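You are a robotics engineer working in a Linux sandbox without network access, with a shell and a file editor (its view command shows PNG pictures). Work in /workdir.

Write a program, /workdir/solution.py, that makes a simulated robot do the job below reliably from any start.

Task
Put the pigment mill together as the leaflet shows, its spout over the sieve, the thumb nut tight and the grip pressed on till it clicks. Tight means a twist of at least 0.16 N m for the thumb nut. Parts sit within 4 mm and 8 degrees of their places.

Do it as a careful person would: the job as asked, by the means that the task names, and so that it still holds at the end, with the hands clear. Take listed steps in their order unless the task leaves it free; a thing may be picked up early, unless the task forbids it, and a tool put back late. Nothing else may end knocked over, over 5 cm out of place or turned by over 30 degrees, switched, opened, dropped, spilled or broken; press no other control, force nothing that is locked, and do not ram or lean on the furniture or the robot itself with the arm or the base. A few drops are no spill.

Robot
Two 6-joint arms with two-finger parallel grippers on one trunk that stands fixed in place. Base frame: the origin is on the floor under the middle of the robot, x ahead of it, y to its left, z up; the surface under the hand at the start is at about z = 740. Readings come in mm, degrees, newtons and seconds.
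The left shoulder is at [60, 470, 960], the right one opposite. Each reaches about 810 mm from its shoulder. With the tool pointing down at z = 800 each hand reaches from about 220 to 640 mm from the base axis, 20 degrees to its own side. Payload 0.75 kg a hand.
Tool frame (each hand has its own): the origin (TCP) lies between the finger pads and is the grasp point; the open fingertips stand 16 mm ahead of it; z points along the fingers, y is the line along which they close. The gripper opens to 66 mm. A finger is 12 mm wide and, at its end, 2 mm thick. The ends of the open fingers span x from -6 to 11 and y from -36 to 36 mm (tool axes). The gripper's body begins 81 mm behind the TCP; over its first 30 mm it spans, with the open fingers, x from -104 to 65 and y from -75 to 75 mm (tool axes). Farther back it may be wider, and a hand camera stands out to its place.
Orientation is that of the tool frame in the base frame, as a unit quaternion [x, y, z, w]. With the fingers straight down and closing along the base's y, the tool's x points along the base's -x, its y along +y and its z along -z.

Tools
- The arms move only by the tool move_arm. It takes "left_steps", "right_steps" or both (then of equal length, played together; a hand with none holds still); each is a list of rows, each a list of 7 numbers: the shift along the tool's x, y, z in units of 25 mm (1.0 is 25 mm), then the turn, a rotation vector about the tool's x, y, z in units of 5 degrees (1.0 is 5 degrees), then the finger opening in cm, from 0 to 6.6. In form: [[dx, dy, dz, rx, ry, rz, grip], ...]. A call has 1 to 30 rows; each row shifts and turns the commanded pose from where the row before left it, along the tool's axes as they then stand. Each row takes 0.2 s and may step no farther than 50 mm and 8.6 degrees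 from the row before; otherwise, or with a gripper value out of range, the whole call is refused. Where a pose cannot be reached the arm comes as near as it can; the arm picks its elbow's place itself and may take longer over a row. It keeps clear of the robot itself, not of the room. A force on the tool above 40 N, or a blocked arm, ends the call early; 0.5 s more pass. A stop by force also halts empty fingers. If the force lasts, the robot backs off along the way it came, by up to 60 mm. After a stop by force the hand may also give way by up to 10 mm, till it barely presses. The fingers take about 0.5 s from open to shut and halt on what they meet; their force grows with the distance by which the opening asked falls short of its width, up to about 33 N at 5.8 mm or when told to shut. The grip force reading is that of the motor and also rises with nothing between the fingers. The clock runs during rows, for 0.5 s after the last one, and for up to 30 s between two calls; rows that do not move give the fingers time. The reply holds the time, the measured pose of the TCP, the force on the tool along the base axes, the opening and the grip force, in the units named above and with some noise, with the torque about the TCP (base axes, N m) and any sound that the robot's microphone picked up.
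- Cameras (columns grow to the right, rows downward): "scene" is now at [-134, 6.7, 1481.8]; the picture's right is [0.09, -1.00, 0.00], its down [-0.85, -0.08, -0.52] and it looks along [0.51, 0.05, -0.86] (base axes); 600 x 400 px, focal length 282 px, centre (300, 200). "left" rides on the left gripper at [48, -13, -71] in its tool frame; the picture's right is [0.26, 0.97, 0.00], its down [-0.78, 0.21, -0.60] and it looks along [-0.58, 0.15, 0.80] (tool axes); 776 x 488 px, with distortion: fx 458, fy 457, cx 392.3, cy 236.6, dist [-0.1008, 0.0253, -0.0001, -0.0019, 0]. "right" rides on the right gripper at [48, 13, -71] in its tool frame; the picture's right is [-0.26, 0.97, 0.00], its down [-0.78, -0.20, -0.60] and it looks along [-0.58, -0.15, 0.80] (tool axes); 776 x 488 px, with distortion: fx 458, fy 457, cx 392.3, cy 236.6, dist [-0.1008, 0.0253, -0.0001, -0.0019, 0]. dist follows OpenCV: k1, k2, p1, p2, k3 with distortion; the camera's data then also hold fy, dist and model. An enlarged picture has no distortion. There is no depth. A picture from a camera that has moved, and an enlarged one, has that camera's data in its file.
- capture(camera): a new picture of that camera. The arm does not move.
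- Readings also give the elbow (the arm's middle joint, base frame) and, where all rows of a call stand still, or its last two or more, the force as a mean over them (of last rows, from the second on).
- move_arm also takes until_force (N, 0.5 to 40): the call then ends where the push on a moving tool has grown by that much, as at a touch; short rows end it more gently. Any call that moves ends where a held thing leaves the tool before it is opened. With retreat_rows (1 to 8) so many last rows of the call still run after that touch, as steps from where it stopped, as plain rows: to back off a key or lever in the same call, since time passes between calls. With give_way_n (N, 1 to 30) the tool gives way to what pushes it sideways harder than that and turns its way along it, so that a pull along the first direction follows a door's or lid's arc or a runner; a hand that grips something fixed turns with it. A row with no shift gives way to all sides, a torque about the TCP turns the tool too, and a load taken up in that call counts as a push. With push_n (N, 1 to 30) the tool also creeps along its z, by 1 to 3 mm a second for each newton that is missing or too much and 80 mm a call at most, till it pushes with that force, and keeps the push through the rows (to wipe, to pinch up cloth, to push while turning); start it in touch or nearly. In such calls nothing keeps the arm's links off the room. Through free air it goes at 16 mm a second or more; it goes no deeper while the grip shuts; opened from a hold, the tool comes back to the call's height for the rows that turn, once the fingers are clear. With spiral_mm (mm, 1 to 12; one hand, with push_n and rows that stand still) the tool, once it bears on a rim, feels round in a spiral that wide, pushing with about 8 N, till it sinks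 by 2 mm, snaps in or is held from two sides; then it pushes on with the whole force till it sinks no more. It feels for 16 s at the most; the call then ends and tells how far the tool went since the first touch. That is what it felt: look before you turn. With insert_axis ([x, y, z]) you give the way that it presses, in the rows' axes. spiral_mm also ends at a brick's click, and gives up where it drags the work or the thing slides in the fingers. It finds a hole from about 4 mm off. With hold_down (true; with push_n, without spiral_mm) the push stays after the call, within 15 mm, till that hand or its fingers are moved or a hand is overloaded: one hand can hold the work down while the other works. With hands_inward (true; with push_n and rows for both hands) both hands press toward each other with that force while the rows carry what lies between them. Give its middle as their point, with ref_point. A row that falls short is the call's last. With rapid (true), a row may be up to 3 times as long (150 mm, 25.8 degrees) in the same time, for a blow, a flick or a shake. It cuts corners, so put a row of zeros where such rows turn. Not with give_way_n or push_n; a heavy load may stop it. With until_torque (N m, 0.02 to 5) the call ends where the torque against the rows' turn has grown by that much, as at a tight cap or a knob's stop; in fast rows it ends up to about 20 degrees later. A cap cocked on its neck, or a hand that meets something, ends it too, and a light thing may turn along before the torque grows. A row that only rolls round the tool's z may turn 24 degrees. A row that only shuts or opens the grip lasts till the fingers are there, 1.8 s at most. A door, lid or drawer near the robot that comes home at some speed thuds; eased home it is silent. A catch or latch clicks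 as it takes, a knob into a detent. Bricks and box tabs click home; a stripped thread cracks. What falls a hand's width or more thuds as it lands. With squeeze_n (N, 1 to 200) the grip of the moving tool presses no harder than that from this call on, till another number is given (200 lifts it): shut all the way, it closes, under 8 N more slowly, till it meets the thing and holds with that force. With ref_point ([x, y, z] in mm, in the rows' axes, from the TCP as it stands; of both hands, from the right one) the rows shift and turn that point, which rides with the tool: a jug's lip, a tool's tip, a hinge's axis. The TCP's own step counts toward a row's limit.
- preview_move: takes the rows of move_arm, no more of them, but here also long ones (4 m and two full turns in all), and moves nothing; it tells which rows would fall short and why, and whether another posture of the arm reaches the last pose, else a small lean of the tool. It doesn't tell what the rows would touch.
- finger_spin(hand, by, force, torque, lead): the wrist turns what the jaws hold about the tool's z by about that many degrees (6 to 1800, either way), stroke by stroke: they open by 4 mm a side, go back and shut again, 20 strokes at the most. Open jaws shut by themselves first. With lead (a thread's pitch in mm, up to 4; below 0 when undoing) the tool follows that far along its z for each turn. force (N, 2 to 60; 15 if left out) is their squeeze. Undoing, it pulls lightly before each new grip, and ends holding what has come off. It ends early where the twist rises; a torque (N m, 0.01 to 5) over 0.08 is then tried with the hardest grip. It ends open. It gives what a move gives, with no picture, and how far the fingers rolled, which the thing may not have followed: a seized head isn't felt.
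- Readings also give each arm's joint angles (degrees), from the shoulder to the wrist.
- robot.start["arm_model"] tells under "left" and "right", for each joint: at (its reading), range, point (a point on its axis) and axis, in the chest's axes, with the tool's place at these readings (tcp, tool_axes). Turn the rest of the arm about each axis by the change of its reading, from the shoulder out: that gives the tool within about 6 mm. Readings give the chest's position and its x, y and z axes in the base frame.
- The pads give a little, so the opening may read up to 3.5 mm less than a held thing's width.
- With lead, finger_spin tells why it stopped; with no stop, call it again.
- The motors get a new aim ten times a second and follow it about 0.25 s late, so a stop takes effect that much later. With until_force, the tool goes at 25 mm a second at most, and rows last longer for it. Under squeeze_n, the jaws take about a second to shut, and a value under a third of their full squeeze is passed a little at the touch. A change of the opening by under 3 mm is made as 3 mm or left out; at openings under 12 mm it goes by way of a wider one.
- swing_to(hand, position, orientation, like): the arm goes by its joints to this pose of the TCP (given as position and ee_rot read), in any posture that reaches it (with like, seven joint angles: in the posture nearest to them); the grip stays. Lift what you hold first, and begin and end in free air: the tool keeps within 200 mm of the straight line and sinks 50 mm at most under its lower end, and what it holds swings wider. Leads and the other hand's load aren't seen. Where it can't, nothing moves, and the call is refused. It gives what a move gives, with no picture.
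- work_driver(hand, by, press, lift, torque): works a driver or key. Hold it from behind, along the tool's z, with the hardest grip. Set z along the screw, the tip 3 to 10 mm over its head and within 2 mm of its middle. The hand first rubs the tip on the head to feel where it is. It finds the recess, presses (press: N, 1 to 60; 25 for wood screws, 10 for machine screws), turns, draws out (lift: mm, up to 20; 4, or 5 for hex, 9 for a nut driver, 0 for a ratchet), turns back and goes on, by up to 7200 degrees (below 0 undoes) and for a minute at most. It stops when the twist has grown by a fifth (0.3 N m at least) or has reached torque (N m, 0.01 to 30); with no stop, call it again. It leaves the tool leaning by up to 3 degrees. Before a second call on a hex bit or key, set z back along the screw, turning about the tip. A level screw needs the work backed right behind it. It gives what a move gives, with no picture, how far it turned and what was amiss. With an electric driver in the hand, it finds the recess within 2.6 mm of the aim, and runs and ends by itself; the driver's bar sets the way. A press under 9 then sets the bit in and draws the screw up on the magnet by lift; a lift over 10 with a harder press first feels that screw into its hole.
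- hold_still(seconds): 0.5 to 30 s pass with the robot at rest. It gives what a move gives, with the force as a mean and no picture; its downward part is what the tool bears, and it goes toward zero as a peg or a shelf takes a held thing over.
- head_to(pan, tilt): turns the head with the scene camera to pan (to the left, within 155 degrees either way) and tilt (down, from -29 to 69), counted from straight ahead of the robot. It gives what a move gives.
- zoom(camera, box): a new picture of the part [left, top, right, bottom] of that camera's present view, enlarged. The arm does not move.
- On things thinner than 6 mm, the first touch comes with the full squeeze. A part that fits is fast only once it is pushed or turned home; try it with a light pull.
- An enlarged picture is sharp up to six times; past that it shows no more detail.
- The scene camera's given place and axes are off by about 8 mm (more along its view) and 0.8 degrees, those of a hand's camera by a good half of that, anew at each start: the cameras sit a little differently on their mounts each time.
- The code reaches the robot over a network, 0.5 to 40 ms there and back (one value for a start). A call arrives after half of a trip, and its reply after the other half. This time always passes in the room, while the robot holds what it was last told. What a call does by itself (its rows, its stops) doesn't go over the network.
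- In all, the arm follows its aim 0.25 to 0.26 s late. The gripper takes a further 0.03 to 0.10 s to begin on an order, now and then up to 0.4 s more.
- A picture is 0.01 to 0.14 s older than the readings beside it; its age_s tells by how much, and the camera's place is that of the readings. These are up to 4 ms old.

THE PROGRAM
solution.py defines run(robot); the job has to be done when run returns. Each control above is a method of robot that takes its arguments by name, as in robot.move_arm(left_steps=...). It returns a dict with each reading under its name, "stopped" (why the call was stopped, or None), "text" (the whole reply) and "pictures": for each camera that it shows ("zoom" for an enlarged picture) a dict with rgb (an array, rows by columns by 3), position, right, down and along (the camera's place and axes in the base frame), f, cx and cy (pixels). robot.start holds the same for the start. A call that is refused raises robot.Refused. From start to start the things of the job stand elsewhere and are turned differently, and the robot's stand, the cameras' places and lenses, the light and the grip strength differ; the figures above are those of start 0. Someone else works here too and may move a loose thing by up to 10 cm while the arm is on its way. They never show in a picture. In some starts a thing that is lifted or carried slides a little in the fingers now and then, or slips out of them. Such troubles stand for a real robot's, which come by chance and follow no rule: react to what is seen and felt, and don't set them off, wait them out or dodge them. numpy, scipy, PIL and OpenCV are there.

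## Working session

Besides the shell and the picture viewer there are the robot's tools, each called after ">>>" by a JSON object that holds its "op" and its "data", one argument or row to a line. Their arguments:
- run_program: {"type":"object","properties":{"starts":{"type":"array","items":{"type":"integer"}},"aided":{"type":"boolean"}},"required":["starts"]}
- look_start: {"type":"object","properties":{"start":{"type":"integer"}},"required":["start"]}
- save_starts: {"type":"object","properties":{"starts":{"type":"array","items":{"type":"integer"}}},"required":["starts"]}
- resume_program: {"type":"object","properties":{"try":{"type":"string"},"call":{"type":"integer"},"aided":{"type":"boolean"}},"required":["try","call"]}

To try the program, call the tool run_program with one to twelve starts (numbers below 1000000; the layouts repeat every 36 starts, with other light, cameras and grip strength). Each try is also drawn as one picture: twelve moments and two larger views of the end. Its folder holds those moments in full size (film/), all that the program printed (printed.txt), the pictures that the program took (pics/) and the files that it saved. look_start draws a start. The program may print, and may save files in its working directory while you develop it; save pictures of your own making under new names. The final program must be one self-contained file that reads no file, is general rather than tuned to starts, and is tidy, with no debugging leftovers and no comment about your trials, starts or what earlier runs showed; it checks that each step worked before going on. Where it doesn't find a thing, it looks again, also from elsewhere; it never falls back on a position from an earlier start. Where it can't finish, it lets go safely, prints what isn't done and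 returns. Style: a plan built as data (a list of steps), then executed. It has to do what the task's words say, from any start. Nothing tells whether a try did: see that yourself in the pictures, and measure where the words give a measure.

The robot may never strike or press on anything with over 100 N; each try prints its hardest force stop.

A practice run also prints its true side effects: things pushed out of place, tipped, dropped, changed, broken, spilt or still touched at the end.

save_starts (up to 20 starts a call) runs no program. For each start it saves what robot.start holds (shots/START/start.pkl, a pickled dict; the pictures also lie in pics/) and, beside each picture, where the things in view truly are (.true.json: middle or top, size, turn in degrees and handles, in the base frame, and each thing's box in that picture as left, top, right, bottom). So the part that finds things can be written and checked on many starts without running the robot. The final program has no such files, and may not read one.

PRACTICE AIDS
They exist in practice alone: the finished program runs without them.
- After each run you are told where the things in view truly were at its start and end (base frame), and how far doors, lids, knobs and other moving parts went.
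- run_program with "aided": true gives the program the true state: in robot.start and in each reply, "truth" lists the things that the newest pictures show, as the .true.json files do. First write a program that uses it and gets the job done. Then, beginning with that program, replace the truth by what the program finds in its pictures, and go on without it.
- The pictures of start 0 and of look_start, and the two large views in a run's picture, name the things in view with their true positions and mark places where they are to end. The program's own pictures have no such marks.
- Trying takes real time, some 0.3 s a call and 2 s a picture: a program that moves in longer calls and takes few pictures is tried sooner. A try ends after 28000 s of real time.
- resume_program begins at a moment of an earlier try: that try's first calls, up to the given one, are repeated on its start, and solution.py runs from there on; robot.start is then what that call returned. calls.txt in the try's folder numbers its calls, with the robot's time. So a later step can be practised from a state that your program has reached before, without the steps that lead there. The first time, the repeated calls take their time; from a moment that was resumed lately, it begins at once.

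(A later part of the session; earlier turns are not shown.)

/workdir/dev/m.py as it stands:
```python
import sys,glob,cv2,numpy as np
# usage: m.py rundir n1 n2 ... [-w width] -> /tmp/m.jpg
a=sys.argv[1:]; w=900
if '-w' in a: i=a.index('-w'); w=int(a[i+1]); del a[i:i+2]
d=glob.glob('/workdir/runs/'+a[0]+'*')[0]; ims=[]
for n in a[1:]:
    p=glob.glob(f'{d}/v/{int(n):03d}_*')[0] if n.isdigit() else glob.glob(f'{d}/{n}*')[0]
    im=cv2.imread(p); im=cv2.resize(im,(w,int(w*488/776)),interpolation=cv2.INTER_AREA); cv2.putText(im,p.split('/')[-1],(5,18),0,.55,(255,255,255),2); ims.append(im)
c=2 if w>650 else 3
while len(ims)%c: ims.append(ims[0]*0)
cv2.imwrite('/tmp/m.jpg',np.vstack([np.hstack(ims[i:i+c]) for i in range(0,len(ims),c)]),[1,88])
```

```bash
cd /workdir && grep -v "#[0-9]* \(measure\|calib\)" runs/023_start40/log.txt | sed -n '/SEATED pan/,$p' | grep -v "settle\|stroke \[" | cut -c1-230 | head -150
```

```text
[200 284s 412] SEATED pan [ 0.07 -0.69  0.33  0.01  0.    0.06] true [13.  0. 81.] yaw 1 tilt 0 | mine [13.54  0.08 81.83] yaw 0.1 tilt 0.0
[200 284s 412] CHECKPOINT 6 200
[216 298s 429] route bed stone 2.59 [(np.float64(2.59), 'left')] [array([551.9 , 146.53, 752.05]), array([480.87,  40.66, 827.7 ])]
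[216 298s 429]  grasp left z [ 0.02 -0.61 -0.79] -> [ 0.59 -0.15 -0.79] q [ 20.4   53.28  67.98  50.67  54.12 -92.27] [ 50.26  39.52  78.78 -32.68  39.54  64.46]
[218 304s 437] #61 spot bed stone 0.17 [ 8.17 32.75  1.19 -3.06 -1.51 -4.16]
[218 304s 437]    true [-175.   71.   16.] yaw 16 tilt 0 | mine [-138.7    80.05   16.87] yaw 11.9 tilt 3.6
[218 304s 437] TROUBLE place (<<run_path>.Fitter object at 0x7fb3705b5a90>, 'bed stone') the bed stone is not where it was 
[222 312s 443] CHECKPOINT trouble222 222
[234 312s 451] find bed stone 0.78 [551.6  216.6  767.62] 0.0 
[234 312s 452] route bed stone 2.58 [(np.float64(2.58), 'left')] [array([551.68, 216.58, 751.97]), array([480.87,  40.66, 827.7 ])]
[234 312s 452]  grasp left z [ 0.52  0.32 -0.79] -> [ 0.16 -0.59 -0.79] q [ 36.87  48.01  79.12 -43.09  52.67 102.82] [ 36.43  39.51  78.79  43.    38.89 -61.03]
[236 323s 462] #63 spot bed stone 0.78 [-0.07 -0.27  1.96  0.39 -0.08 -1.04]
[236 323s 462]    true [-175.   71.   16.] yaw 16 tilt 0 | mine [-174.87   72.33   17.58] yaw 15.2 tilt 0.5
[238 325s 464] #64 spot bed stone 0.78 [ 0.19 -0.13  0.04 -0.03 -0.04  0.31]
[238 325s 464]    true [-175.   71.   16.] yaw 16 tilt 0 | mine [-174.75   72.51   17.61] yaw 15.5 tilt 0.5
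[241 330s 470] width 56.8
[243 332s 474] #65 hand bed stone 0.78 [-0.45 -0.04 -0.02  0.3   0.1   0.19]
[244 336s 479] REPLY move_arm stopped in row 10 (left hand): the held thing left the tool; the commanded pose is now the measured one ['stopped in row 10 (left hand): the held thing left the tool; the commanded pose is now the mea
[245 337s 480] TROUBLE place (<<run_path>.Fitter object at 0x7fb3705b5a90>, 'bed stone') the left arm was stopped: stopped in row 10 (left hand): the held thing left the tool; the commanded pose is now the measured one 
[250 345s 486] CHECKPOINT trouble250 250
[262 345s 495] find bed stone 0.81 [547.98 224.68 767.79] 0.0 
[262 345s 496] route bed stone 2.59 [(np.float64(2.59), 'left')] [array([548.08, 224.66, 752.14]), array([480.87,  40.66, 827.7 ])]
[262 345s 496]  grasp left z [ 0.03 -0.61 -0.79] -> [ 0.16 -0.59 -0.79] q [  12.3    48.28   78.49   53.18   55.05 -103.05] [ 36.43  39.51  78.79  43.    38.89 -61.03]
[264 356s 504] #67 spot bed stone 0.82 [-0.48  1.    1.55 -0.25  0.22  0.91]
[264 356s 504]    true [-183.   68.   16.] yaw -13 tilt 0 | mine [-184.43   68.47   17.35] yaw -12.7 tilt 0.4
[266 358s 507] #68 spot bed stone 0.8 [-0.14  0.02  0.17  0.03 -0.07 -0.59]
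[266 358s 507]    true [-183.   68.   16.] yaw -13 tilt 0 | mine [-184.45   68.31   17.51] yaw -13.3 tilt 0.4
[268 362s 511] width 56.6
[270 364s 516] #69 hand bed stone 0.8 [ 0.71 -0.1  -0.73 -0.06  0.15 -0.52]
[271 370s 524] watch 2.84 hidden 0.33 sight [ 0.89  0.39 -0.24] dist 210.0
[275 378s 535] #70 hand bed stone 0.78 [ 0.01 -0.02 -0.02  0.44 -0.04  0.59]
[275 378s 535]  align [-1.97  0.3  -9.71  0.11  0.27  0.72] surprise [ 1.03 -0.95 -1.49  0.2  -0.19 -0.7 ] true [  0.   2. 202.] yaw 0 tilt 0 | mine [  0.29   1.89 202.36] yaw -0.7 tilt 0.3
[279 381s 541]  align [-1.06 -0.44 -0.63  0.25  0.06 -0.18] surprise [ 0.31 -0.24  0.05 -0.3  -0.12 -0.02] true [ -1.   1. 193.] yaw 1 tilt 0 | mine [ -0.5    1.05 193.28] yaw 0.2 tilt 0.3
[282 385s 547] #75 hand bed stone 0.77 [ 0.03  0.01 -0.06  0.18 -0.04  0.22]
[282 385s 548]  align [ 0.15 -0.59 -3.78  0.17  0.08  0.01] surprise [-0.89  0.49  0.36  0.17  0.29  0.06] true [ -1.   0. 124.] yaw 0 tilt 0 | mine [ -0.64  -0.16 124.43] yaw -0.0 tilt 0.2
[286 388s 554]  align [ 1.04 -0.28  0.3  -0.21 -0.33  0.1 ] surprise [ 0.07 -0.03  0.08  0.07  0.03  0.17] true [  0.  -1. 120.] yaw 0 tilt 1 | mine [ -0.23  -0.95 120.35] yaw -0.1 tilt 0.4
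[287 390s 557]   lower 19.8 [-0.36 -0.39  0.13  0.14  0.2  -0.17]
[288 392s 559]   lower 15.4 [-0.52 -0.46  0.54  0.17  0.27 -0.3 ]
[289 393s 564]   lower -2.5 [ 0.1  -0.33  2.53 -0.08 -0.04 -0.45]
[291 393s 566] #80 hand bed stone 0.78 [-0.11 -0.04  0.07  0.35 -0.19  0.33]
[291 393s 566] height 0.025403715101447233 (np.float64(0.7365683613736486), np.float64(0.6182128159344289))
[295 398s 574] SEATED bed stone [ 0.15 -0.57  0.05 -0.02 -0.31 -0.53] true [ 1.  0. 91.] yaw 0 tilt 0 | mine [ 0.56  0.06 91.4 ] yaw -0.5 tilt 0.3
[295 398s 574] CHECKPOINT 7 295
[312 413s 593] route runner stone 0.77 [(np.float64(0.77), 'left')] [array([415.22, 143.04, 751.87]), array([480.87,  40.66, 859.  ])]
[312 413s 593]  grasp left z [-0.24 -0.43 -0.87] -> [ 0.44 -0.25 -0.87] q [  28.42   42.05   88.7    42.74   57.65 -111.76] [46.26 36.77 74.98 -8.7  43.27 28.  ]
[314 420s 600] #86 spot runner stone 0.81 [-0.19  1.71  0.99 -0.24  0.32  0.46]
[314 420s 600]    true [-103.  -65.   17.] yaw 0 tilt 0 | mine [-104.79  -64.86   17.79] yaw 0.5 tilt 0.2
[316 422s 602] #87 spot runner stone 0.81 [-0.11  0.07  0.15  0.15 -0.1  -0.17]
[316 422s 602]    true [-103.  -65.   17.] yaw 0 tilt 0 | mine [-104.81  -65.     17.94] yaw 0.3 tilt 0.2
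[319 427s 607] width 57.1
[321 429s 611] #88 hand runner stone 0.78 [-0.43  0.   -2.27  0.54  0.28  0.89]
[323 438s 623] watch 2.16 hidden 0.08 sight [-0.14  0.96 -0.24] dist 210.0
[326 443s 631] #89 hand runner stone 0.69 [-0.06 -0.01  0.15  0.19 -0.01  0.12]
[326 443s 632]  align [ -0.7    2.57 -15.69   0.26   0.25   0.2 ] surprise [ 0.9   0.12 -1.16 -0.09 -0.03 -0.17] true [  3.   1. 204.] yaw 0 tilt 0 | mine [  2.5    0.6  204.62] yaw -0.2 tilt 0.4
[330 447s 638]  align [ 0.57  0.6  -2.41 -0.15  0.08  0.45] surprise [-0.2  -0.3   0.16  0.15  0.13 -0.13] true [  1.   0. 191.] yaw 0 tilt 0 | mine [  0.64  -0.6  191.34] yaw -0.4 tilt 0.2
[331 449s 640]   lower 55.5 [-0.48 -0.22  1.4  -0.01  0.03 -0.07]
[332 450s 642]   lower 52.4 [-0.67 -0.3   1.59 -0.03  0.02 -0.12]
[333 452s 644]   lower 34.0 [ 0.12  0.08  0.63 -0.23  0.03  0.1 ]
[334 454s 646]   lower 14.6 [ 0.59  0.3   0.15  0.12 -0.14  0.06]
[335 455s 650]   lower -2.5 [ 0.29 -0.74  3.08 -0.12 -0.17 -0.24]
[337 455s 652] #94 hand runner stone 0.68 [ 0.13 -0.04 -0.13  0.01  0.38  0.04]
[337 455s 652] height 0.5849097211918206 (np.float64(0.7372349958415194), np.float64(0.9526678660931264))
[341 460s 662] SEATED runner stone [ 0.01 -0.69  0.13  0.03 -0.1  -0.39] true [  1.   0. 124.] yaw 0 tilt 0 | mine [  0.7   -0.03 124.06] yaw -0.4 tilt 0.1
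[341 460s 662] CHECKPOINT 8 341
[357 473s 679] route crank 2.06 [(np.float64(2.06), 'right')] [array([ 549.54, -268.94,  761.6 ]), array([480.87,  40.66, 883.  ])]
[357 473s 679]  grasp right z [-0.01  0.71 -0.7 ] -> [-0.    0.71 -0.71] q [ 6.64 48.11 83.74 54.35 59.05 59.88] [ 41.72  47.61  57.51  41.95  50.78 110.05]
[359 479s 685] #100 spot crank 0.69 [-2.53 -2.83  0.19  0.09  0.08 -0.81]
[359 479s 685]    true [294.  65.  28.] yaw 0 tilt 0 | mine [296.86  63.15  27.99] yaw -0.4 tilt 0.8
[361 481s 688] #101 spot crank 0.68 [-0.23  0.01 -0.24  0.32 -0.6  -0.1 ]
[361 481s 688]    true [294.  65.  28.] yaw 0 tilt 0 | mine [296.94  62.76  27.84] yaw -0.5 tilt 1.4
[363 484s 692] width 37.5
[365 486s 697] #102 hand crank 0.63 [-0.07 -0.41  0.37  1.39  0.51  1.24]
[366 493s 705] watch 3.18 hidden 0.25 sight [ 0.84 -0.36 -0.4 ] dist 210.0
[369 498s 713] #103 hand crank 0.65 [ 0.12  0.05 -0.07 -0.2  -0.18 -0.27]
[369 498s 714]  align [-0.42 -3.5  -7.95  1.46  1.02 -0.05] surprise [ 0.79  2.63  1.58 -1.34 -1.21  0.05] true [-19.   0. 202.] yaw 0 tilt 2 | mine [-19.73  -0.08 202.71] yaw -0.2 tilt 1.8
[372 501s 719]  align [-0.88  1.    2.09  0.34  0.32  0.  ] surprise [ 0.09 -0.22 -0.08 -0.09 -0.12  0.11] true [-15.   1. 192.] yaw 0 tilt 0 | mine [-14.93   0.47 193.01] yaw -0.1 tilt 0.5
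[375 503s 723] #108 hand crank 0.62 [-0.46 -0.35  1.08  0.54  1.27  0.86]
[375 503s 724]  align [-0.22  1.07 -0.89 -0.05  0.23  0.62] surprise [ 0.22 -0.43 -0.44  0.28 -0.06 -0.32] true [-14.   0. 164.] yaw 0 tilt 0 | mine [-14.12  -0.05 164.75] yaw -0.6 tilt 0.6
[376 506s 728]   lower 5.3 [ 0.35  0.05 -1.09 -0.   -0.09 -0.07]
[377 507s 730]   lower -2.5 [ 0.46  0.15  2.9   0.22 -0.02 -0.09]
[379 507s 732] #111 hand crank 0.66 [-0.23  0.06  0.82 -0.73  1.4  -0.68]
[379 507s 734] height 0.4037885639199885 (np.float64(0.3090760808751202), np.float64(0.2964340642233012))
[383 513s 745] SEATED crank [ 0.24 -0.91  0.3   0.36 -0.09  0.27] true [-15.   0. 149.] yaw 1 tilt 0 | mine [-15.4    0.12 149.4 ] yaw 0.3 tilt 0.4
[383 513s 745] CHECKPOINT 9 383
[399 526s 760] route collar 0.69 [(np.float64(0.69), 'left')] [array([428.02, 239.21, 751.96]), array([480.87,  40.66, 895.  ])]
[399 526s 760]  grasp left z [ 0.47  0.13 -0.87] -> [ 0.13 -0.48 -0.87] q [ 41.41  29.85 115.36 -49.75  32.72 -73.31] [ 37.45  35.51  70.8   27.61  53.47 135.05]
[401 534s 767] #117 spot collar 0.91 [ 0.67  1.63  1.17 -0.74 -2.76  0.02]
[401 534s 767]    true [-199.  -51.    7.] yaw 91 tilt 0 | mine [-200.81  -50.47    8.11] yaw 89.5 tilt 2.2
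[403 536s 769] #118 spot collar 0.9 [-0.11 -0.39 -0.28 -0.86 -0.24 -0.03]
[403 536s 769]    true [-199.  -51.    7.] yaw 91 tilt 0 | mine [-200.53  -50.61    7.83] yaw 89.5 tilt 2.9
[405 539s 774] width 33.3
[407 542s 779] #119 hand collar 0.89 [-0.69 -0.03 -0.72  1.02 -0.81  0.58]
[410 558s 802] watch 1.67 hidden 0.0 sight [-0.14  0.96 -0.24] dist 210.0
[413 563s 811] #120 hand collar 0.86 [ 0.06 -0.   -0.1  -0.21 -0.06 -0.13]
[413 563s 812]  align [ -0.81   0.77 -13.07  -0.4    0.66  -0.  ] surprise [-1.37 -0.5  -0.71  0.55 -0.69 -0.3 ] true [  2.   1. 192.] yaw 2 tilt 1 | mine [  0.82   0.73 192.05] yaw -0.2 tilt 0.8
[417 567s 818]  align [-0.85 -0.23 -0.33  0.2  -0.11  0.  ] surprise [ 0.14 -0.04 -0.01  0.01  0.2   0.1 ] true [  1.   1. 179.] yaw 2 tilt 0 | mine [ -0.25   0.87 179.3 ] yaw -0.1 tilt 0.2
[418 569s 822]   lower 19.5 [ 1.3  -0.52  4.21 -0.43 -0.18 -0.02]
[419 574s 832]   stirred [ 0.33 -0.01 -0.45  0.01  0.25 -0.1 ]
[420 575s 835]   lower 14.5 [ 0.35  0.37 -0.88 -0.15  0.11  0.17]
[421 576s 840]   lower -2.5 [ 0.23 -0.07  2.9  -0.19 -0.1  -0.31]
[423 576s 841] #125 hand collar 0.87 [ 0.33  0.08 -0.22 -0.58  0.88 -0.35]
[423 576s 842] height 0.39666974278770795 (np.float64(0.4568042591435307), np.float64(0.631598352018659))
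[427 581s 851] SEATED collar [ 0.   -0.07  0.07 -0.44 -0.09  0.  ] true [  1.   0. 150.] yaw 2 tilt 0 | mine [  0.02  -0.01 150.05] yaw -0.3 tilt 0.5
[427 581s 851] CHECKPOINT 10 427
[443 594s 865] route thumb nut 1.57 [(np.float64(1.57), 'right')] [array([ 475.52, -324.45,  751.73]), array([480.87,  40.66, 909.  ])]
[443 594s 865]  grasp right z [ 0.47 -0.5  -0.72] -> [ 0.29  0.64 -0.71] q [ 39.75  37.5  107.46 -62.93  51.85 133.82] [ 47.89  38.16  68.94  22.48  31.57 -33.73]
[445 599s 870] #131 spot thumb nut 0.71 [-2.75 -1.48  0.63 -0.93 -0.8  -4.04]
[445 599s 871]    true [365.  -9.   8.] yaw -14 tilt 0 | mine [366.52 -11.66   8.92] yaw 83.3 tilt 0.2
[447 601s 873] #132 spot thumb nut 0.79 [-0.1   0.03  0.27 -0.18  0.29 -5.06]
[447 601s 873]    true [365.  -9.   8.] yaw -14 tilt 0 | mine [366.46 -11.72   9.19] yaw 78.2 tilt 0.2
[450 605s 878] width 30.8
[452 608s 882] #133 hand thumb nut 0.73 [-0.07 -0.08  0.44  0.31 -0.19  0.28]
[453 612s 888] REPLY move_arm stopped in row 9 (right hand): the held thing left the tool; the commanded pose is now the measured one ['stopped in row 9 (right hand): the held thing left the tool; the commanded pose is now the mea
[454 612s 889] TROUBLE screw_on (<<run_path>.Fitter object at 0x7fb3705b5a90>, 'thumb nut') the right arm was stopped: stopped in row 9 (right hand): the held thing left the tool; the commanded pose is now the measured one 
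[459 620s 895] CHECKPOINT trouble459 459
[471 620s 903] find thumb nut 0.72 [ 481.52 -269.75  760.34] 1.0 
[471 620s 904] route thumb nut 1.58 [(np.float64(1.58), 'right')] [array([ 481.34, -269.64,  751.79]), array([480.87,  40.66, 909.  ])]
[471 620s 904]  grasp right z [ 0.51 -0.46 -0.72] -> [ 0.29  0.64 -0.71] q [ 44.73  40.82  99.71 -59.76  54.28 128.48] [ 47.89  38.16  68.94  22.48  31.57 -33.73]
[473 630s 911] #135 spot thumb nut 0.73 [-2.42 -1.68  0.63 -0.65 -1.01  4.31]
[473 630s 911]    true [310.  -2.   8.] yaw 11 tilt 0 | mine [311.95  -4.93   8.97] yaw 96.7 tilt 0.2
[475 632s 914] #136 spot thumb nut 0.79 [-0.35  0.25 -0.13  0.02 -0.06  3.16]
[475 632s 914]    true [310.  -2.   8.] yaw 11 tilt 0 | mine [311.7   -5.29   8.84] yaw 99.9 tilt 0.2
[477 635s 919] width 30.2
[479 637s 924] #137 hand thumb nut 0.73 [-0.48 -0.09 -0.76 -0.51 -0.11 -0.74]
[481 646s 935] watch 2.96 hidden 0.08 sight [ 0.11 -0.97 -0.24] dist 210.0
[484 651s 944] #138 hand thumb nut 0.82 [-0.    0.01  0.1  -3.26  0.05 -3.02]
[484 651s 944]  align [ -0.43  -4.62 -14.16  -0.51   0.13   0.  ] surprise [-0.57  2.21 -0.2   0.17  0.15  4.97] true [ -4.   1. 194.] yaw 112 tilt 0 | mine [ -4.54   0.46 194.71] yaw -155.1 tilt 0.5
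[487 654s 949]  align [-0.01 -0.05 -0.21  0.11 -0.05 -0.  ] surprise [ 0.14  0.18  0.03 -0.09 -0.01 -0.49] true [  1.   0. 180.] yaw 112 tilt 0 | mine [ -0.07   0.02 180.76] yaw -155.8 tilt 0.1
[491 660s 967] #143 hand thumb nut 0.78 [ 0.45  0.04 -0.4  -2.    0.7  -2.06]
[491 660s 968] thread [-0.49  0.65  0.13 -0.58 -0.35  0.  ] true [  0.   0. 174.] yaw 115 tilt 1 | mine [ -0.74  -0.54 174.08] yaw -152.8 tilt 0.7
[496 667s 985] strokes left 140.0 [-0.26  0.55 -0.79]
[500 684s 998] watch 4.22 hidden 0.25 sight [ 0.36  0.9  -0.24] dist 260.0
[506 693s 1010] nut at 8.144101753107748 true [  0.   0. 174.] yaw 75 tilt 0 | mine [ -0.93   0.39 173.69] yaw 165.4 tilt 0.1
[521 726s 1076] nut at 6.611239206895675 true [  0.   0. 172.] yaw 13 tilt 0 | mine [ -0.87   0.22 172.16] yaw 164.2 tilt 0.1
[536 761s 1140] nut at 5.1647035546193365 true [  0.   0. 171.] yaw -60 tilt 0 | mine [ -0.78  -0.17 170.71] yaw 163.7 tilt 0.1
[551 796s 1206] nut at 3.629634383147504 true [  0.   0. 169.] yaw -133 tilt 0 | mine [ -0.85  -0.03 169.18] yaw 165.2 tilt 0.3
[566 831s 1274] nut at 2.229862988623381 true [  0.   0. 168.] yaw 156 tilt 0 | mine [ -0.81  -0.29 167.78] yaw 163.4 tilt 0.1
[581 867s 1355] nut at 0.6976842686276541 true [  0.   0. 166.] yaw 84 tilt 0 | mine [ -0.62   0.17 166.25] yaw 164.9 tilt 0.3
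[589 890s 1419] nut at 0.21823161131783309 true [  0.   0. 166.] yaw -61 tilt 0 | mine [ -0.73  -0.17 165.77] yaw 165.0 tilt 0.2
[592 898s 1443] REPLY move_arm stopped in row 15 (left hand): the torque grew by the amount asked; the commanded pose is now the measured one ['stopped in row 15 (left hand): the torque grew by the amount asked; the commanded pose
[597 902s 1448] nut at -0.07759985700454308 true [  0.   0. 165.] yaw -136 tilt 0 | mine [ -0.51  -0.19 165.47] yaw 164.3 tilt 0.2
[600 906s 1453] REPLY move_arm stopped in row 3 (left hand): the torque grew by the amount asked; the commanded pose is now the measured one ['stopped in row 3 (left hand): the torque grew by the amount asked; the commanded pose i
[605 908s 1457] nut at -0.047586197212467596 true [  0.   0. 165.] yaw -139 tilt 0 | mine [ -0.51  -0.28 165.5 ] yaw 163.7 tilt 0.2
[606 911s 1460] CHECKPOINT 11 606
[622 923s 1473] TROUBLE press_on (<<run_path>.Fitter object at 0x7fb3705b5a90>, 'grip') no grip takes the grip to its place 
[624 926s 1474] CHECKPOINT trouble624 624
[636 926s 1478] TROUBLE press_on (<<run_path>.Fitter object at 0x7fb3705b5a90>, 'grip') no grip takes the grip to its place 
[638 928s 1480] CHECKPOINT trouble638 638
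[650 928s 1484] TROUBLE press_on (<<run_path>.Fitter object at 0x7fb3705b5a90>, 'grip') no grip takes the grip to its place 
[652 931s 1486] CHECKPOINT trouble652 652
```

```bash
cd /workdir && grep -v "#[0-9]* \(measure\|calib\|spot\|hand\)" runs/023_start38/log.txt | sed -n '/route cup/,$p' | grep -v "settle\|stroke \[\|\]    true" | cut -c1-200 | head -170
```

```text
[75 114s 155] route cup 0.73 [(np.float64(0.73), 'right')] [array([ 378.1 , -153.64,  751.44]), array([521.95, -39.85, 763.8 ])]
[75 114s 155]  grasp right z [ 0.42 -0.24 -0.87] -> [ 0.13  0.48 -0.87] q [ 56.85  35.82 101.17 -40.28  49.25 -64.74] [ 36.31  52.95  63.38  27.26  43.08 124.49]
[82 128s 168] width 48.0
[86 144s 192] watch 3.97 hidden 0.5 sight [ 0.36 -0.9  -0.24] dist 260.0
[89 151s 203]  align [ -0.66  -1.76 -12.85  -0.64  -0.33   0.  ] surprise [-0.01  1.05 -0.79  0.3   0.14 -0.15] true [86.  1. 52.] yaw 90 tilt 0 | mine [86.73  0.76 51.9 ] yaw -165.4 tilt 0.7
[93 155s 209]  align [-0.32 -0.72 -0.85 -0.04  0.44  0.  ] surprise [-0.05 -0.02 -0.36 -0.11 -0.13 -0.02] true [87.  0. 41.] yaw 90 tilt 1 | mine [87.59  0.19 39.9 ] yaw -165.1 tilt 0.4
[94 157s 211]   lower 0.9 [ 1.34  1.89  3.79  0.6  -0.36 -0.18]
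[95 162s 217]   stirred [ 0.37  0.23  0.81  0.04  0.12 -0.12]
[96 163s 219]   lower -2.5 [0.06 0.24 2.01 0.04 0.12 0.07]
[98 163s 222] height -0.4850507391359997 (np.float64(0.6307598963034168), np.float64(0.3166931817994425))
[102 168s 231] SEATED cup [ 0.45  0.95 -0.42  0.24  0.3  -0.  ] true [87.  0. 29.] yaw 90 tilt 0 | mine [87.42  0.54 28.23] yaw -165.1 tilt 0.4
[102 168s 231] CHECKPOINT 4 102
[114 182s 247] confirm grip 0.28 [ 1.39 -0.11  2.79 -2.16 -6.49 -0.41]
[114 182s 249] find grip 0.82 [ 444.27 -135.2   764.83] 86.0 
[114 182s 250] route sieve 0.5 [(np.float64(0.5), 'right')] [array([336.69, -82.12, 750.16]), array([521.95, -39.85, 790.5 ])]
[114 182s 250]  grasp right z [ 0.03  0.05 -1.  ] -> [ 0.48  0.13 -0.87] q [54.01 36.65 93.46  0.09 46.74 69.04] [  47.43   48.67   66.59  -23.9    41.55 -132.93]
[121 198s 264] width 50.5
[125 212s 282] watch 3.03 hidden 0.0 sight [ 0.96 -0.14 -0.24] dist 420.0
[128 218s 294]  align [ -4.12  -0.98 -11.93   0.01   0.22   0.  ] surprise [ 0.91  0.76 -1.08  0.01  0.27  0.04] true [87.  5. 73.] yaw -147 tilt 0 | mine [86.89  4.62 72.57] yaw -60.0 tilt 0.1
[131 221s 299]  align [-0.39  0.4  -0.46 -0.04  0.24 -0.  ] surprise [ 0.21  0.16 -0.1   0.02 -0.13 -0.03] true [88.  1. 62.] yaw -147 tilt 0 | mine [88.25  0.98 61.14] yaw -60.2 tilt 0.0
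[132 223s 301]   lower 2.6 [-0.77 -0.25 -1.27 -0.19  0.19  0.18]
[133 224s 303]   lower -2.5 [ 0.77  1.19  2.47  0.22 -0.24  0.15]
[135 224s 306] height -0.026104715245082843 (np.float64(1.199377943231771), np.float64(0.40365486058112515))
[139 230s 317] SEATED sieve [1.7  1.27 0.02 0.19 0.14 0.  ] true [87.  2. 49.] yaw -145 tilt 0 | mine [87.06  1.72 48.57] yaw -60.0 tilt 0.2
[139 230s 317] CHECKPOINT 5 139
[152 246s 339] route pan 7.98 [(np.float64(1.01), 'left'), (np.float64(2.97), 'left')] [array([611.92, 376.85, 751.81]), array([547.42, 218.91, 752.  ]), array([521.95,  48.45, 822.3 ])]
[152 246s 339]  grasp left z [-0. -0. -1.] -> [-0.  0. -1.] q [ 5.08 50.79 64.85  2.23 65.55 29.22] [ 30.84  46.79  72.67   2.33  61.56 136.78]
[159 263s 388] width 2.2
[168 280s 424] route pan 2.97 [(np.float64(2.97), 'left')] [array([548.08, 218.56, 752.  ]), array([521.95,  48.45, 822.3 ])]
[168 280s 424]  grasp left z [-0.16 -0.47 -0.87] -> [ 0.1  -0.49 -0.87] q [15.91 46.63 79.75 37.49 61.29 65.11] [ 39.55  42.52  72.12  29.01  45.27 122.62]
[174 289s 435] width 3.0
[177 296s 445] watch 2.31 hidden 0.17 sight [ 0.11  0.97 -0.24] dist 210.0
[180 302s 454]  align [ 2.15  3.44 -8.13 -0.31 -0.23 -0.15] surprise [-1.18 -2.4  -0.34  0.37  0.24  0.12] true [ 15.  -1. 196.] yaw 0 tilt 0 | mine [ 16.35  -2.07 196.27] yaw 0.1 tilt 0.4
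[184 305s 459]  align [-0.66  0.15 -2.37  0.06  0.1  -0.04] surprise [-0.03  0.32 -0.1   0.02 -0.09  0.04] true [ 12.   2. 190.] yaw 0 tilt 0 | mine [ 12.99   0.65 190.59] yaw 0.0 tilt 0.1
[187 308s 465]  align [-1.72 -0.3  -1.99 -0.18  0.31  1.35] surprise [ 1.76  1.02 -0.27  0.4  -0.11 -1.48] true [ 13.   1. 118.] yaw 0 tilt 0 | mine [ 12.58   1.36 118.14] yaw -1.3 tilt 0.4
[191 312s 471]  align [ 1.11  1.05 -0.21 -0.05 -0.08 -0.21] surprise [-0.16 -0.09  0.01 -0.08 -0.05  0.32] true [ 14.  -2. 116.] yaw 1 tilt 0 | mine [ 13.91  -1.04 116.39] yaw 0.2 tilt 0.1
[194 316s 476]   lower 25.2 [ 0.34  0.45  0.98 -0.24 -0.16  0.04]
[195 317s 479]   lower 21.7 [ 1.47 -0.45  1.87 -0.14 -0.43 -0.01]
[196 318s 482]   lower 3.5 [ 0.09  0.83 -1.93  0.03 -0.04  0.05]
[197 320s 485]   lower -2.5 [ 1.17 -0.09  2.78 -0.01 -0.44  0.08]
[199 320s 488] height 0.2810362107918536 (np.float64(1.0895623059925676), np.float64(1.233808472576518))
[203 324s 495] SEATED pan [ 0.37 -0.47  0.18 -0.03 -0.01  0.38] true [13.  1. 81.] yaw 1 tilt 0 | mine [13.32  0.45 81.68] yaw 0.4 tilt 0.0
[203 324s 495] CHECKPOINT 6 203
[215 337s 510] route bed stone 2.69 [(np.float64(2.69), 'left')] [array([405.87, 345.96, 751.54]), array([521.95,  48.45, 827.7 ])]
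[215 337s 510]  grasp left z [ 0.4   0.46 -0.79] -> [ 0.43 -0.43 -0.79] q [ 38.68  29.3  119.76 -54.84  47.56 132.39] [41.38 41.79 74.31  6.19 27.47 -8.88]
[222 349s 523] width 57.5
[226 360s 539] watch 2.86 hidden 0.25 sight [ 0.11  0.97 -0.24] dist 210.0
[229 366s 547]  align [ -2.09   3.27 -10.92   0.4    0.28  -0.18] surprise [ 0.65 -0.75 -0.81 -0.11  0.17  0.17] true [  3.   2. 203.] yaw 0 tilt 0 | mine [  3.16   2.02 203.57] yaw 0.2 tilt 0.5
[232 368s 552]  align [-0.03 -0.03 -1.4  -0.1  -0.07  0.04] surprise [-0.08  0.6  -0.03 -0.06  0.07  0.02] true [  0.   0. 194.] yaw 0 tilt 1 | mine [ -0.01   0.05 194.05] yaw -0.0 tilt 0.1
[235 372s 559]  align [-1.   -1.29 -1.59 -0.2   0.25  0.45] surprise [ 0.62  0.03  0.19  0.35 -0.12 -0.29] true [ -1.   1. 122.] yaw 0 tilt 0 | mine [ -1.24   0.93 122.24] yaw -0.4 tilt 0.3
[238 375s 563]  align [-0.43 -0.41  0.66 -0.01 -0.12 -0.32] surprise [-0.2   0.03  0.01  0.06  0.17  0.19] true [  0.   1. 119.] yaw 0 tilt 0 | mine [ -0.41   0.46 119.99] yaw 0.3 tilt 0.1
[239 376s 566]   lower 19.8 [-0.56  0.56 -0.94  0.04 -0.03  0.17]
[240 378s 570]   lower -1.1 [-0.63 -0.23  1.28  0.03 -0.01 -0.16]
[242 378s 573] height 0.14232576903759764 (np.float64(0.8364704167992567), np.float64(0.40761956216965384))
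[246 384s 584] SEATED bed stone [-0.55 -0.41  0.   -0.01 -0.08 -0.82] true [ 1.  0. 91.] yaw 0 tilt 0 | mine [ 0.41 -0.57 91.35] yaw -0.8 tilt 0.1
[246 384s 584] CHECKPOINT 7 246
[258 397s 600] route runner stone 1.04 [(np.float64(1.04), 'left')] [array([466.09, 423.22, 748.78]), array([521.95,  48.45, 859.  ])]
[258 397s 600]  grasp left z [ 0.11  0.33 -0.94] -> [ 0.59 -0.16 -0.79] q [ 16.46  32.27 106.93 -27.73  45.05 -62.65] [  48.4    41.85   69.13  -29.26   41.78 -129.82]
[265 410s 614] width 57.5
[268 420s 628] watch 2.32 hidden 0.0 sight [ 0.89  0.39 -0.24] dist 330.0
[271 426s 638]  align [ -1.02   2.71 -12.77   0.04   0.45   0.11] surprise [ 1.11 -0.99 -0.12  0.33 -0.14  0.16] true [  3.   1. 201.] yaw 0 tilt 0 | mine [  2.7    0.88 201.7 ] yaw -0.1 tilt 0.5
[274 428s 643]  align [ 0.9   0.54  0.29  0.08 -0.01  0.32] surprise [-0.03  0.23 -0.47 -0.06  0.01 -0.21] true [  1.  -1. 188.] yaw 0 tilt 0 | mine [  0.51  -0.9  188.64] yaw -0.3 tilt 0.1
[275 430s 646]   lower 55.5 [-0.84  0.43  0.59 -0.13 -0.15 -0.38]
[276 432s 648]   lower 51.6 [ 0.68  0.38  1.08 -0.1  -0.11  0.06]
[277 433s 652]   lower 32.7 [-0.74  0.55  0.54  0.07  0.04 -0.17]
[278 435s 656]   lower 13.2 [-0.95  0.14 -0.53  0.16  0.22 -0.08]
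[279 437s 660]   lower -2.5 [-0.64 -0.03  2.78 -0.03 -0.17 -0.25]
[281 437s 663] height 0.28065589009713676 (np.float64(0.9485085381568271), np.float64(1.2185571116352085))
[285 443s 677] SEATED runner stone [-0.25  0.07  0.18 -0.06 -0.15 -1.21] true [  0.   0. 124.] yaw 0 tilt 0 | mine [ -0.09  -0.29 124.1 ] yaw -1.2 tilt 0.2
[285 443s 677] CHECKPOINT 8 285
[298 460s 694] route crank 5.96 [(np.float64(5.96), 'right')] [array([ 587.35, -261.71,  761.75]), array([521.95,  48.45, 883.  ])]
[298 460s 694]  grasp right z [-0.   0.8 -0.6] -> [ 0.02  0.79 -0.61] q [   3.65   57.57   66.97   59.67   67.74 -117.79] [ 36.77  56.16  44.28  50.54  53.87 -73.69]
[305 472s 707] width 37.5
[308 481s 721] watch 2.88 hidden 0.17 sight [ 0.72 -0.57 -0.4 ] dist 210.0
[311 486s 729]  align [-0.38 -2.26 -7.58 -0.11 -0.02 -0.54] surprise [ 0.82  2.    0.02  0.15 -0.07 -0.25] true [-18.   1. 202.] yaw -1 tilt 0 | mine [-18.46   0.53 202.74] yaw -1.4 tilt 0.2
[314 488s 733]  align [ 1.14  0.68  0.92  0.12 -0.07  1.08] surprise [ 0.17 -0.54 -0.16 -0.   -0.01 -0.17] true [-15.  -1. 193.] yaw -1 tilt 0 | mine [-15.6   -0.83 194.17] yaw -2.1 tilt 0.0
[317 491s 739]  align [ 3.29  0.45  2.81  0.39 -0.39 -0.47] surprise [-0.11 -0.39 -0.36  0.03  0.06 -0.4 ] true [-16.  -3. 160.] yaw 0 tilt 1 | mine [-15.57  -3.14 161.06] yaw -1.3 tilt 0.5
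[320 496s 745]   lower 5.3 [-0.59  0.15 -0.7  -0.09  0.11 -0.04]
[321 497s 748]   lower -2.5 [ 0.22  0.55  2.89  0.29  0.04 -0.13]
[323 497s 751] height 0.3909606886968504 (np.float64(0.6816423764308708), np.float64(1.4617791567616196))
[327 502s 761] SEATED crank [-0.01  0.49  0.32  0.26  0.01 -1.98] true [-17.   0. 149.] yaw -1 tilt 0 | mine [-16.83   0.56 149.39] yaw -2.0 tilt 0.3
[327 502s 762] CHECKPOINT 9 327
[339 514s 776] route collar 1.27 [(np.float64(1.27), 'left')] [array([411.23, 248.57, 751.77]), array([521.95,  48.45, 895.  ])]
[339 514s 776]  grasp left z [ 0.52  0.3  -0.8 ] -> [ 0.16 -0.59 -0.79] q [ 49.57  33.67 112.33 -56.75  45.05 -55.15] [ 34.34  40.3   65.12  33.94  49.8  121.09]
[345 527s 789] width 32.5
[350 544s 814] watch 3.26 hidden 0.25 sight [ 0.89  0.39 -0.24] dist 210.0
[353 551s 825]  align [ -2.56   2.47 -14.1    1.26   0.32  -0.  ] surprise [ 0.2  -1.12 -0.09 -0.76 -0.09 -0.85] true [  2.   2. 193.] yaw -123 tilt 1 | mine [  2.32   2.52 193.08] yaw -15.5 tilt 1.3
[356 554s 830]  align [-0.54 -0.45  0.09 -0.09  0.03 -0.  ] surprise [-0.12 -0.03 -0.19  0.23  0.08  0.09] true [  0.   0. 179.] yaw -123 tilt 0 | mine [ -0.44   0.54 178.88] yaw -15.4 tilt 0.1
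[357 556s 832]   lower 19.5 [-0.36 -0.16 -1.27  0.01  0.16 -0.2 ]
[358 557s 837]   lower -1.8 [ 0.41 -1.08  2.15 -0.44 -0.01  0.05]
[360 557s 840] height 0.38976419815332974 (np.float64(0.5764579381103003), np.float64(0.796996420951116))
[364 562s 850] SEATED collar [-0.37 -0.76  0.22 -0.39  0.26 -0.  ] true [  1.   0. 150.] yaw -127 tilt 0 | mine [  0.71  -0.34 150.2 ] yaw -15.2 tilt 0.5
[364 562s 850] CHECKPOINT 10 364
[376 576s 865] route thumb nut 2.31 [(np.float64(2.31), 'right')] [array([ 448.68, -260.76,  751.8 ]), array([521.95,  48.45, 909.  ])]
[376 576s 865]  grasp right z [ 0.67 -0.14 -0.73] -> [ 0.3   0.64 -0.71] q [ 42.18  31.3  121.99 -93.26  34.09 138.53] [ 43.12  46.52  53.62  24.05  39.81 -34.93]
[382 587s 877] width 30.2
[386 600s 897] watch 2.99 hidden 0.08 sight [ 0.11 -0.97 -0.24] dist 210.0
[389 606s 907]  align [ -1.42  -2.34 -16.1   -0.21   0.31   0.  ] surprise [ 0.88  1.27 -0.48 -0.05 -0.03  0.61] true [ -2.   1. 196.] yaw -162 tilt 0 | mine [ -2.31   1.38 196.65] yaw 170.8 tilt 0.4
[393 610s 914]  align [-1.45  0.21 -0.12  0.03  0.63  0.  ] surprise [ 0.05 -0.1   0.03  0.05 -0.03 -0.47] true [  1.   1. 180.] yaw -162 tilt 1 | mine [  0.21   1.36 180.67] yaw 170.3 tilt 0.6
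[399 619s 935] thread [-0.06  0.53 -0.22 -0.24  0.08  0.  ] true [  0.   0. 174.] yaw -165 tilt 0 | mine [ -0.56  -0.05 173.73] yaw 171.8 tilt 0.3
[404 626s 954] strokes left 115.0 [-0.17  0.64 -0.75]
[407 641s 966] watch 4.53 hidden 0.58 sight [ 0.11  0.97 -0.24] dist 260.0
[413 650s 978] nut at 8.178425164748546 true [  0.   0. 173.] yaw 154 tilt 0 | mine [ -0.58   0.18 173.73] yaw 127.4 tilt 0.2
[432 690s 1055] nut at 6.500264007524834 true [  0.   0. 172.] yaw 60 tilt 0 | mine [ -0.71   0.36 172.05] yaw 124.2 tilt 0.3
[451 730s 1131] nut at 5.037757108641813 true [  0.   0. 170.] yaw -12 tilt 0 | mine [ -0.58   0.17 170.59] yaw 124.4 tilt 0.4
[470 769s 1202] nut at 3.495876558498594 true [  0.   0. 169.] yaw -83 tilt 0 | mine [ -0.64   0.41 169.05] yaw 125.2 tilt 0.4
[489 808s 1273] nut at 2.005869204839314 true [  0.   0. 167.] yaw -156 tilt 0 | mine [ -0.62   0.31 167.56] yaw 123.1 tilt 0.3
[504 838s 1333] nut at 0.814133199046637 true [  0.   0. 166.] yaw -119 tilt 0 | mine [ -0.68   0.47 166.36] yaw 122.1 tilt 0.2
[511 849s 1355] nut at 0.5230378513313099 true [  0.   0. 166.] yaw 132 tilt 0 | mine [ -0.57   0.31 166.07] yaw 125.3 tilt 0.3
[519 866s 1392] nut at 0.1502232279559621 true [  0.   0. 166.] yaw 24 tilt 0 | mine [ -0.67   0.33 165.7 ] yaw 123.7 tilt 0.1
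[522 879s 1418] REPLY move_arm stopped in row 25 (left hand): the torque grew by the amount asked; the commanded pose is now the measured one ['stopped in row 25 (left hand): the torque grew by the am
[527 883s 1426] nut at 0.07882359041593645 true [  0.   0. 165.] yaw -38 tilt 0 | mine [ -0.54   0.27 165.63] yaw 122.4 tilt 0.2
[530 889s 1439] REPLY move_arm stopped in row 7 (left hand): the torque grew by the amount asked; the commanded pose is now the measured one ['stopped in row 7 (left hand): the torque grew by the amou
[535 893s 1446] nut at 0.029695046619394816 true [  0.   0. 165.] yaw -54 tilt 0 | mine [ -0.56   0.41 165.58] yaw 123.1 tilt 0.3
[536 896s 1448] CHECKPOINT 11 536
[548 908s 1462] route grip 5.3 [(np.float64(0.04), 'right'), (np.float64(1.25), 'left')] [array([ 420.19, -127.7 ,  762.88]), array([370.55, -60.45, 765.6 ]), array([523.96, 127.9 , 894.86])]
[548 908s 1462]  grasp right z [ 0.07 -0.02 -1.  ] -> [ 0.  0. -1.] q [42.4  42.59 81.73 -4.87 53.94 62.44] [ 53.12  47.57  71.38  -0.15  61.31 -36.88]
[554 921s 1473] width 20.2
[563 939s 1501] route grip 1.28 [(np.float64(1.28), 'left')] [array([370.41, -60.1 , 765.6 ]), array([523.96, 127.9 , 894.86])]
[563 939s 1501]  grasp left z [-0.   -0.71 -0.71] -> [ 0.69  0.17 -0.7 ] q [ 49.51  49.25  81.43  70.8   30.65 -99.11] [ 49.29  36.15  75.79 -47.94  57.17 -94.27]
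[573 961s 1519] width 20.5
[577 971s 1533] watch 2.2 hidden 0.08 sight [ 0.36  0.9  -0.24] dist 260.0
[580 976s 1540]  align [ -2.37   0.87 -15.73   0.08   0.41   0.  ] surprise [-0.01  0.78  0.69  0.17 -0.07 -0.24] true [-79.   4. 212.] yaw -105 tilt 0 | mine [-78.5    4.   213.14] yaw -166.9 tilt 0.
[584 981s 1547]  align [ 0.35  0.42  0.63 -0.24  0.09 -0.  ] surprise [ 0.14  0.17  0.05 -0.05  0.01 -0.07] true [-79.   1. 196.] yaw -106 tilt 0 | mine [-78.65   1.07 196.89] yaw -167.6 tilt 0.5
[585 983s 1549]   lower 19.8 [ 0.14 -0.67  0.4  -0.28 -0.17  0.2 ]
[586 984s 1551]   lower 15.7 [ 0.02 -0.72  0.25 -0.26 -0.13  0.24]
[587 986s 1554]   lower -2.5 [ 0.6  -0.88  4.35 -0.34 -0.26  0.49]
[588 990s 1567]   stirred [ 0.4  -0.75  4.44 -0.48 -0.42  0.36]
[589 992s 1570]   lower -2.5 [ 0.49 -0.76  4.26  0.17 -0.38 -0.36]
[590 996s 1581]   stirred [ 0.39 -0.9   4.43 -0.38 -0.34  0.31]
[591 997s 1584]   lower -2.5 [ 0.64 -1.02  4.35 -0.16 -0.55 -0.23]
[592 1002s 1596]   stirred [-0.1  -0.63  4.54 -0.11 -0.34  0.29]
[593 1003s 1600]   lower -2.5 [ 0.41 -0.68  4.42  0.23 -0.3  -0.36]
[594 1008s 1613]   stirred [-0.23 -0.41  4.58 -0.2  -0.54  0.36]
[596 1008s 1616] height 2.0773208090311073 (np.float64(1.641232469592833), np.float64(0.40773438109906357))
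[597 1010s 1622] push 6 [4.6, -3.7, 2.5] [-0.16  0.48 -0.12 -0.01 -0.17  0.02] False
[598 1011s 1625] push 9 [-2.8, 3.5, 10.1] [ 0.07  0.3  -0.33  0.34  0.01  0.04] False
[599 1012s 1628] push 12 [5.6, -6.4, 9.4] [ 0.09  0.38 -0.24 -0.21 -0.04 -0.09] False
[600 1013s 1631] push 15 [-2.5, 5.4, 16.0] [ 0.18  0.06 -0.9   0.74  0.09 -0.21] False
[601 1014s 1635] push 18 [3.9, -4.9, 15.6] [ 0.22  0.21 -0.86  0.05  0.09  0.35] False
[608 1021s 1649] SEATED grip [ 0.64  0.66  1.59 -0.18  0.02  0.  ] true [-79.   1. 169.] yaw -107 tilt 0 | mine [-79.34   0.65 169.59] yaw -166.9 tilt 0.2
[611 1034s 1659] watch 1.82 hidden 0.0 sight [ 0.36  0.9  -0.24] dist 260.0
[618 1046s 1672] push 8 [-0.3, 0.9, 13.1] [ 0.3  -0.13 -0.31 -0.07 -0.12 -0.01] False
[619 1048s 1674] push 12 [-3.3, 3.5, 14.6] [ 0.38 -0.3  -0.5  -0.22 -0.05  0.49] False
[620 1049s 1677] push 16 [0.2, -1.2, 17.5] [ 0.3  -0.5  -0.62 -0.07 -0.12 -0.07] False
[621 1050s 1679] REPLY move_arm None ['heard: snap']
[621 1050s 1679] push 20 [-1.4, -0.1, 19.8] [-0.38  0.6  -1.22  0.17  0.19 -0.03] True
[625 1054s 1685] CHECKPOINT 12 625
[629 1066s 1692] CHECKPOINT 13 629
```

```bash
cd /workdir && ls -la runs/023_start38/*.pkl | head -5; ls runs/023_start38/pics | sed -n '1,12p;100,112p'; sed -n '195,204p' runs/023_start38/calls.txt | cut -c1-160; cat runs/023_start38/pics/$(ls runs/023_start38/pics | grep zoom.json | tail -1); du -sh runs
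```

```text
-rw-r--r-- 1 agent agent 29532459 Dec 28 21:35 runs/023_start38/ck_1.pkl
-rw-r--r-- 1 agent agent 29537550 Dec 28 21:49 runs/023_start38/ck_10.pkl
-rw-r--r-- 1 agent agent 29537559 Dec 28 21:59 runs/023_start38/ck_11.pkl
-rw-r--r-- 1 agent agent 29537555 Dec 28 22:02 runs/023_start38/ck_12.pkl
-rw-r--r-- 1 agent agent 29537564 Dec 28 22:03 runs/023_start38/ck_13.pkl
000_left.json
000_left.png
000_right.json
000_right.png
000_scene.json
000_scene.png
010_scene.json
010_scene.png
011_zoom.json
011_zoom.png
012_zoom.json
012_zoom.png
100_right.png
106_right.json
106_right.png
107_zoom.json
107_zoom.png
110_right.json
110_right.png
111_zoom.json
111_zoom.png
116_right.json
116_right.png
117_zoom.json
117_zoom.png
195 316.8 s move_arm
196 318.5 s move_arm
197 319.7 s move_arm
198 319.7 s capture
199 319.7 s zoom
200 321.7 s move_arm
201 324.1 s move_arm
202 324.1 s capture
203 324.2 s zoom
204 329.8 s move_arm
{"position": [433.8, -112.0, 984.7], "right": [-0.892, 0.4091, 0.1924], "down": [0.2059, -0.0113, 0.9785], "along": [0.4025, 0.9124, -0.0742], "f": 744.7, "cx": 414.8, "cy": 405.5, "age_s": 0.036}4.3G	runs
```

```bash
cd /workdir && df -h . | tail -1; grep -c "capture\|zoom" runs/023_start38/calls.txt; ls runs/023_start38/pics/*.png | wc -l; du -sh runs/* | sort -h | tail -8; python3 dev/m.py 023_start42 $(ls runs/023_start42/v | grep measure_pan | sed -n '5,8p' | cut -c1-3)
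```

```text
/dev/vda        252G  6.4G   75G   8% /
249
252
145M	runs/012_start13
166M	runs/010_start13
203M	runs/016_start18
275M	runs/019_start18
434M	runs/023_start37
448M	runs/023_start42
509M	runs/023_start38
726M	runs/023_start40
```

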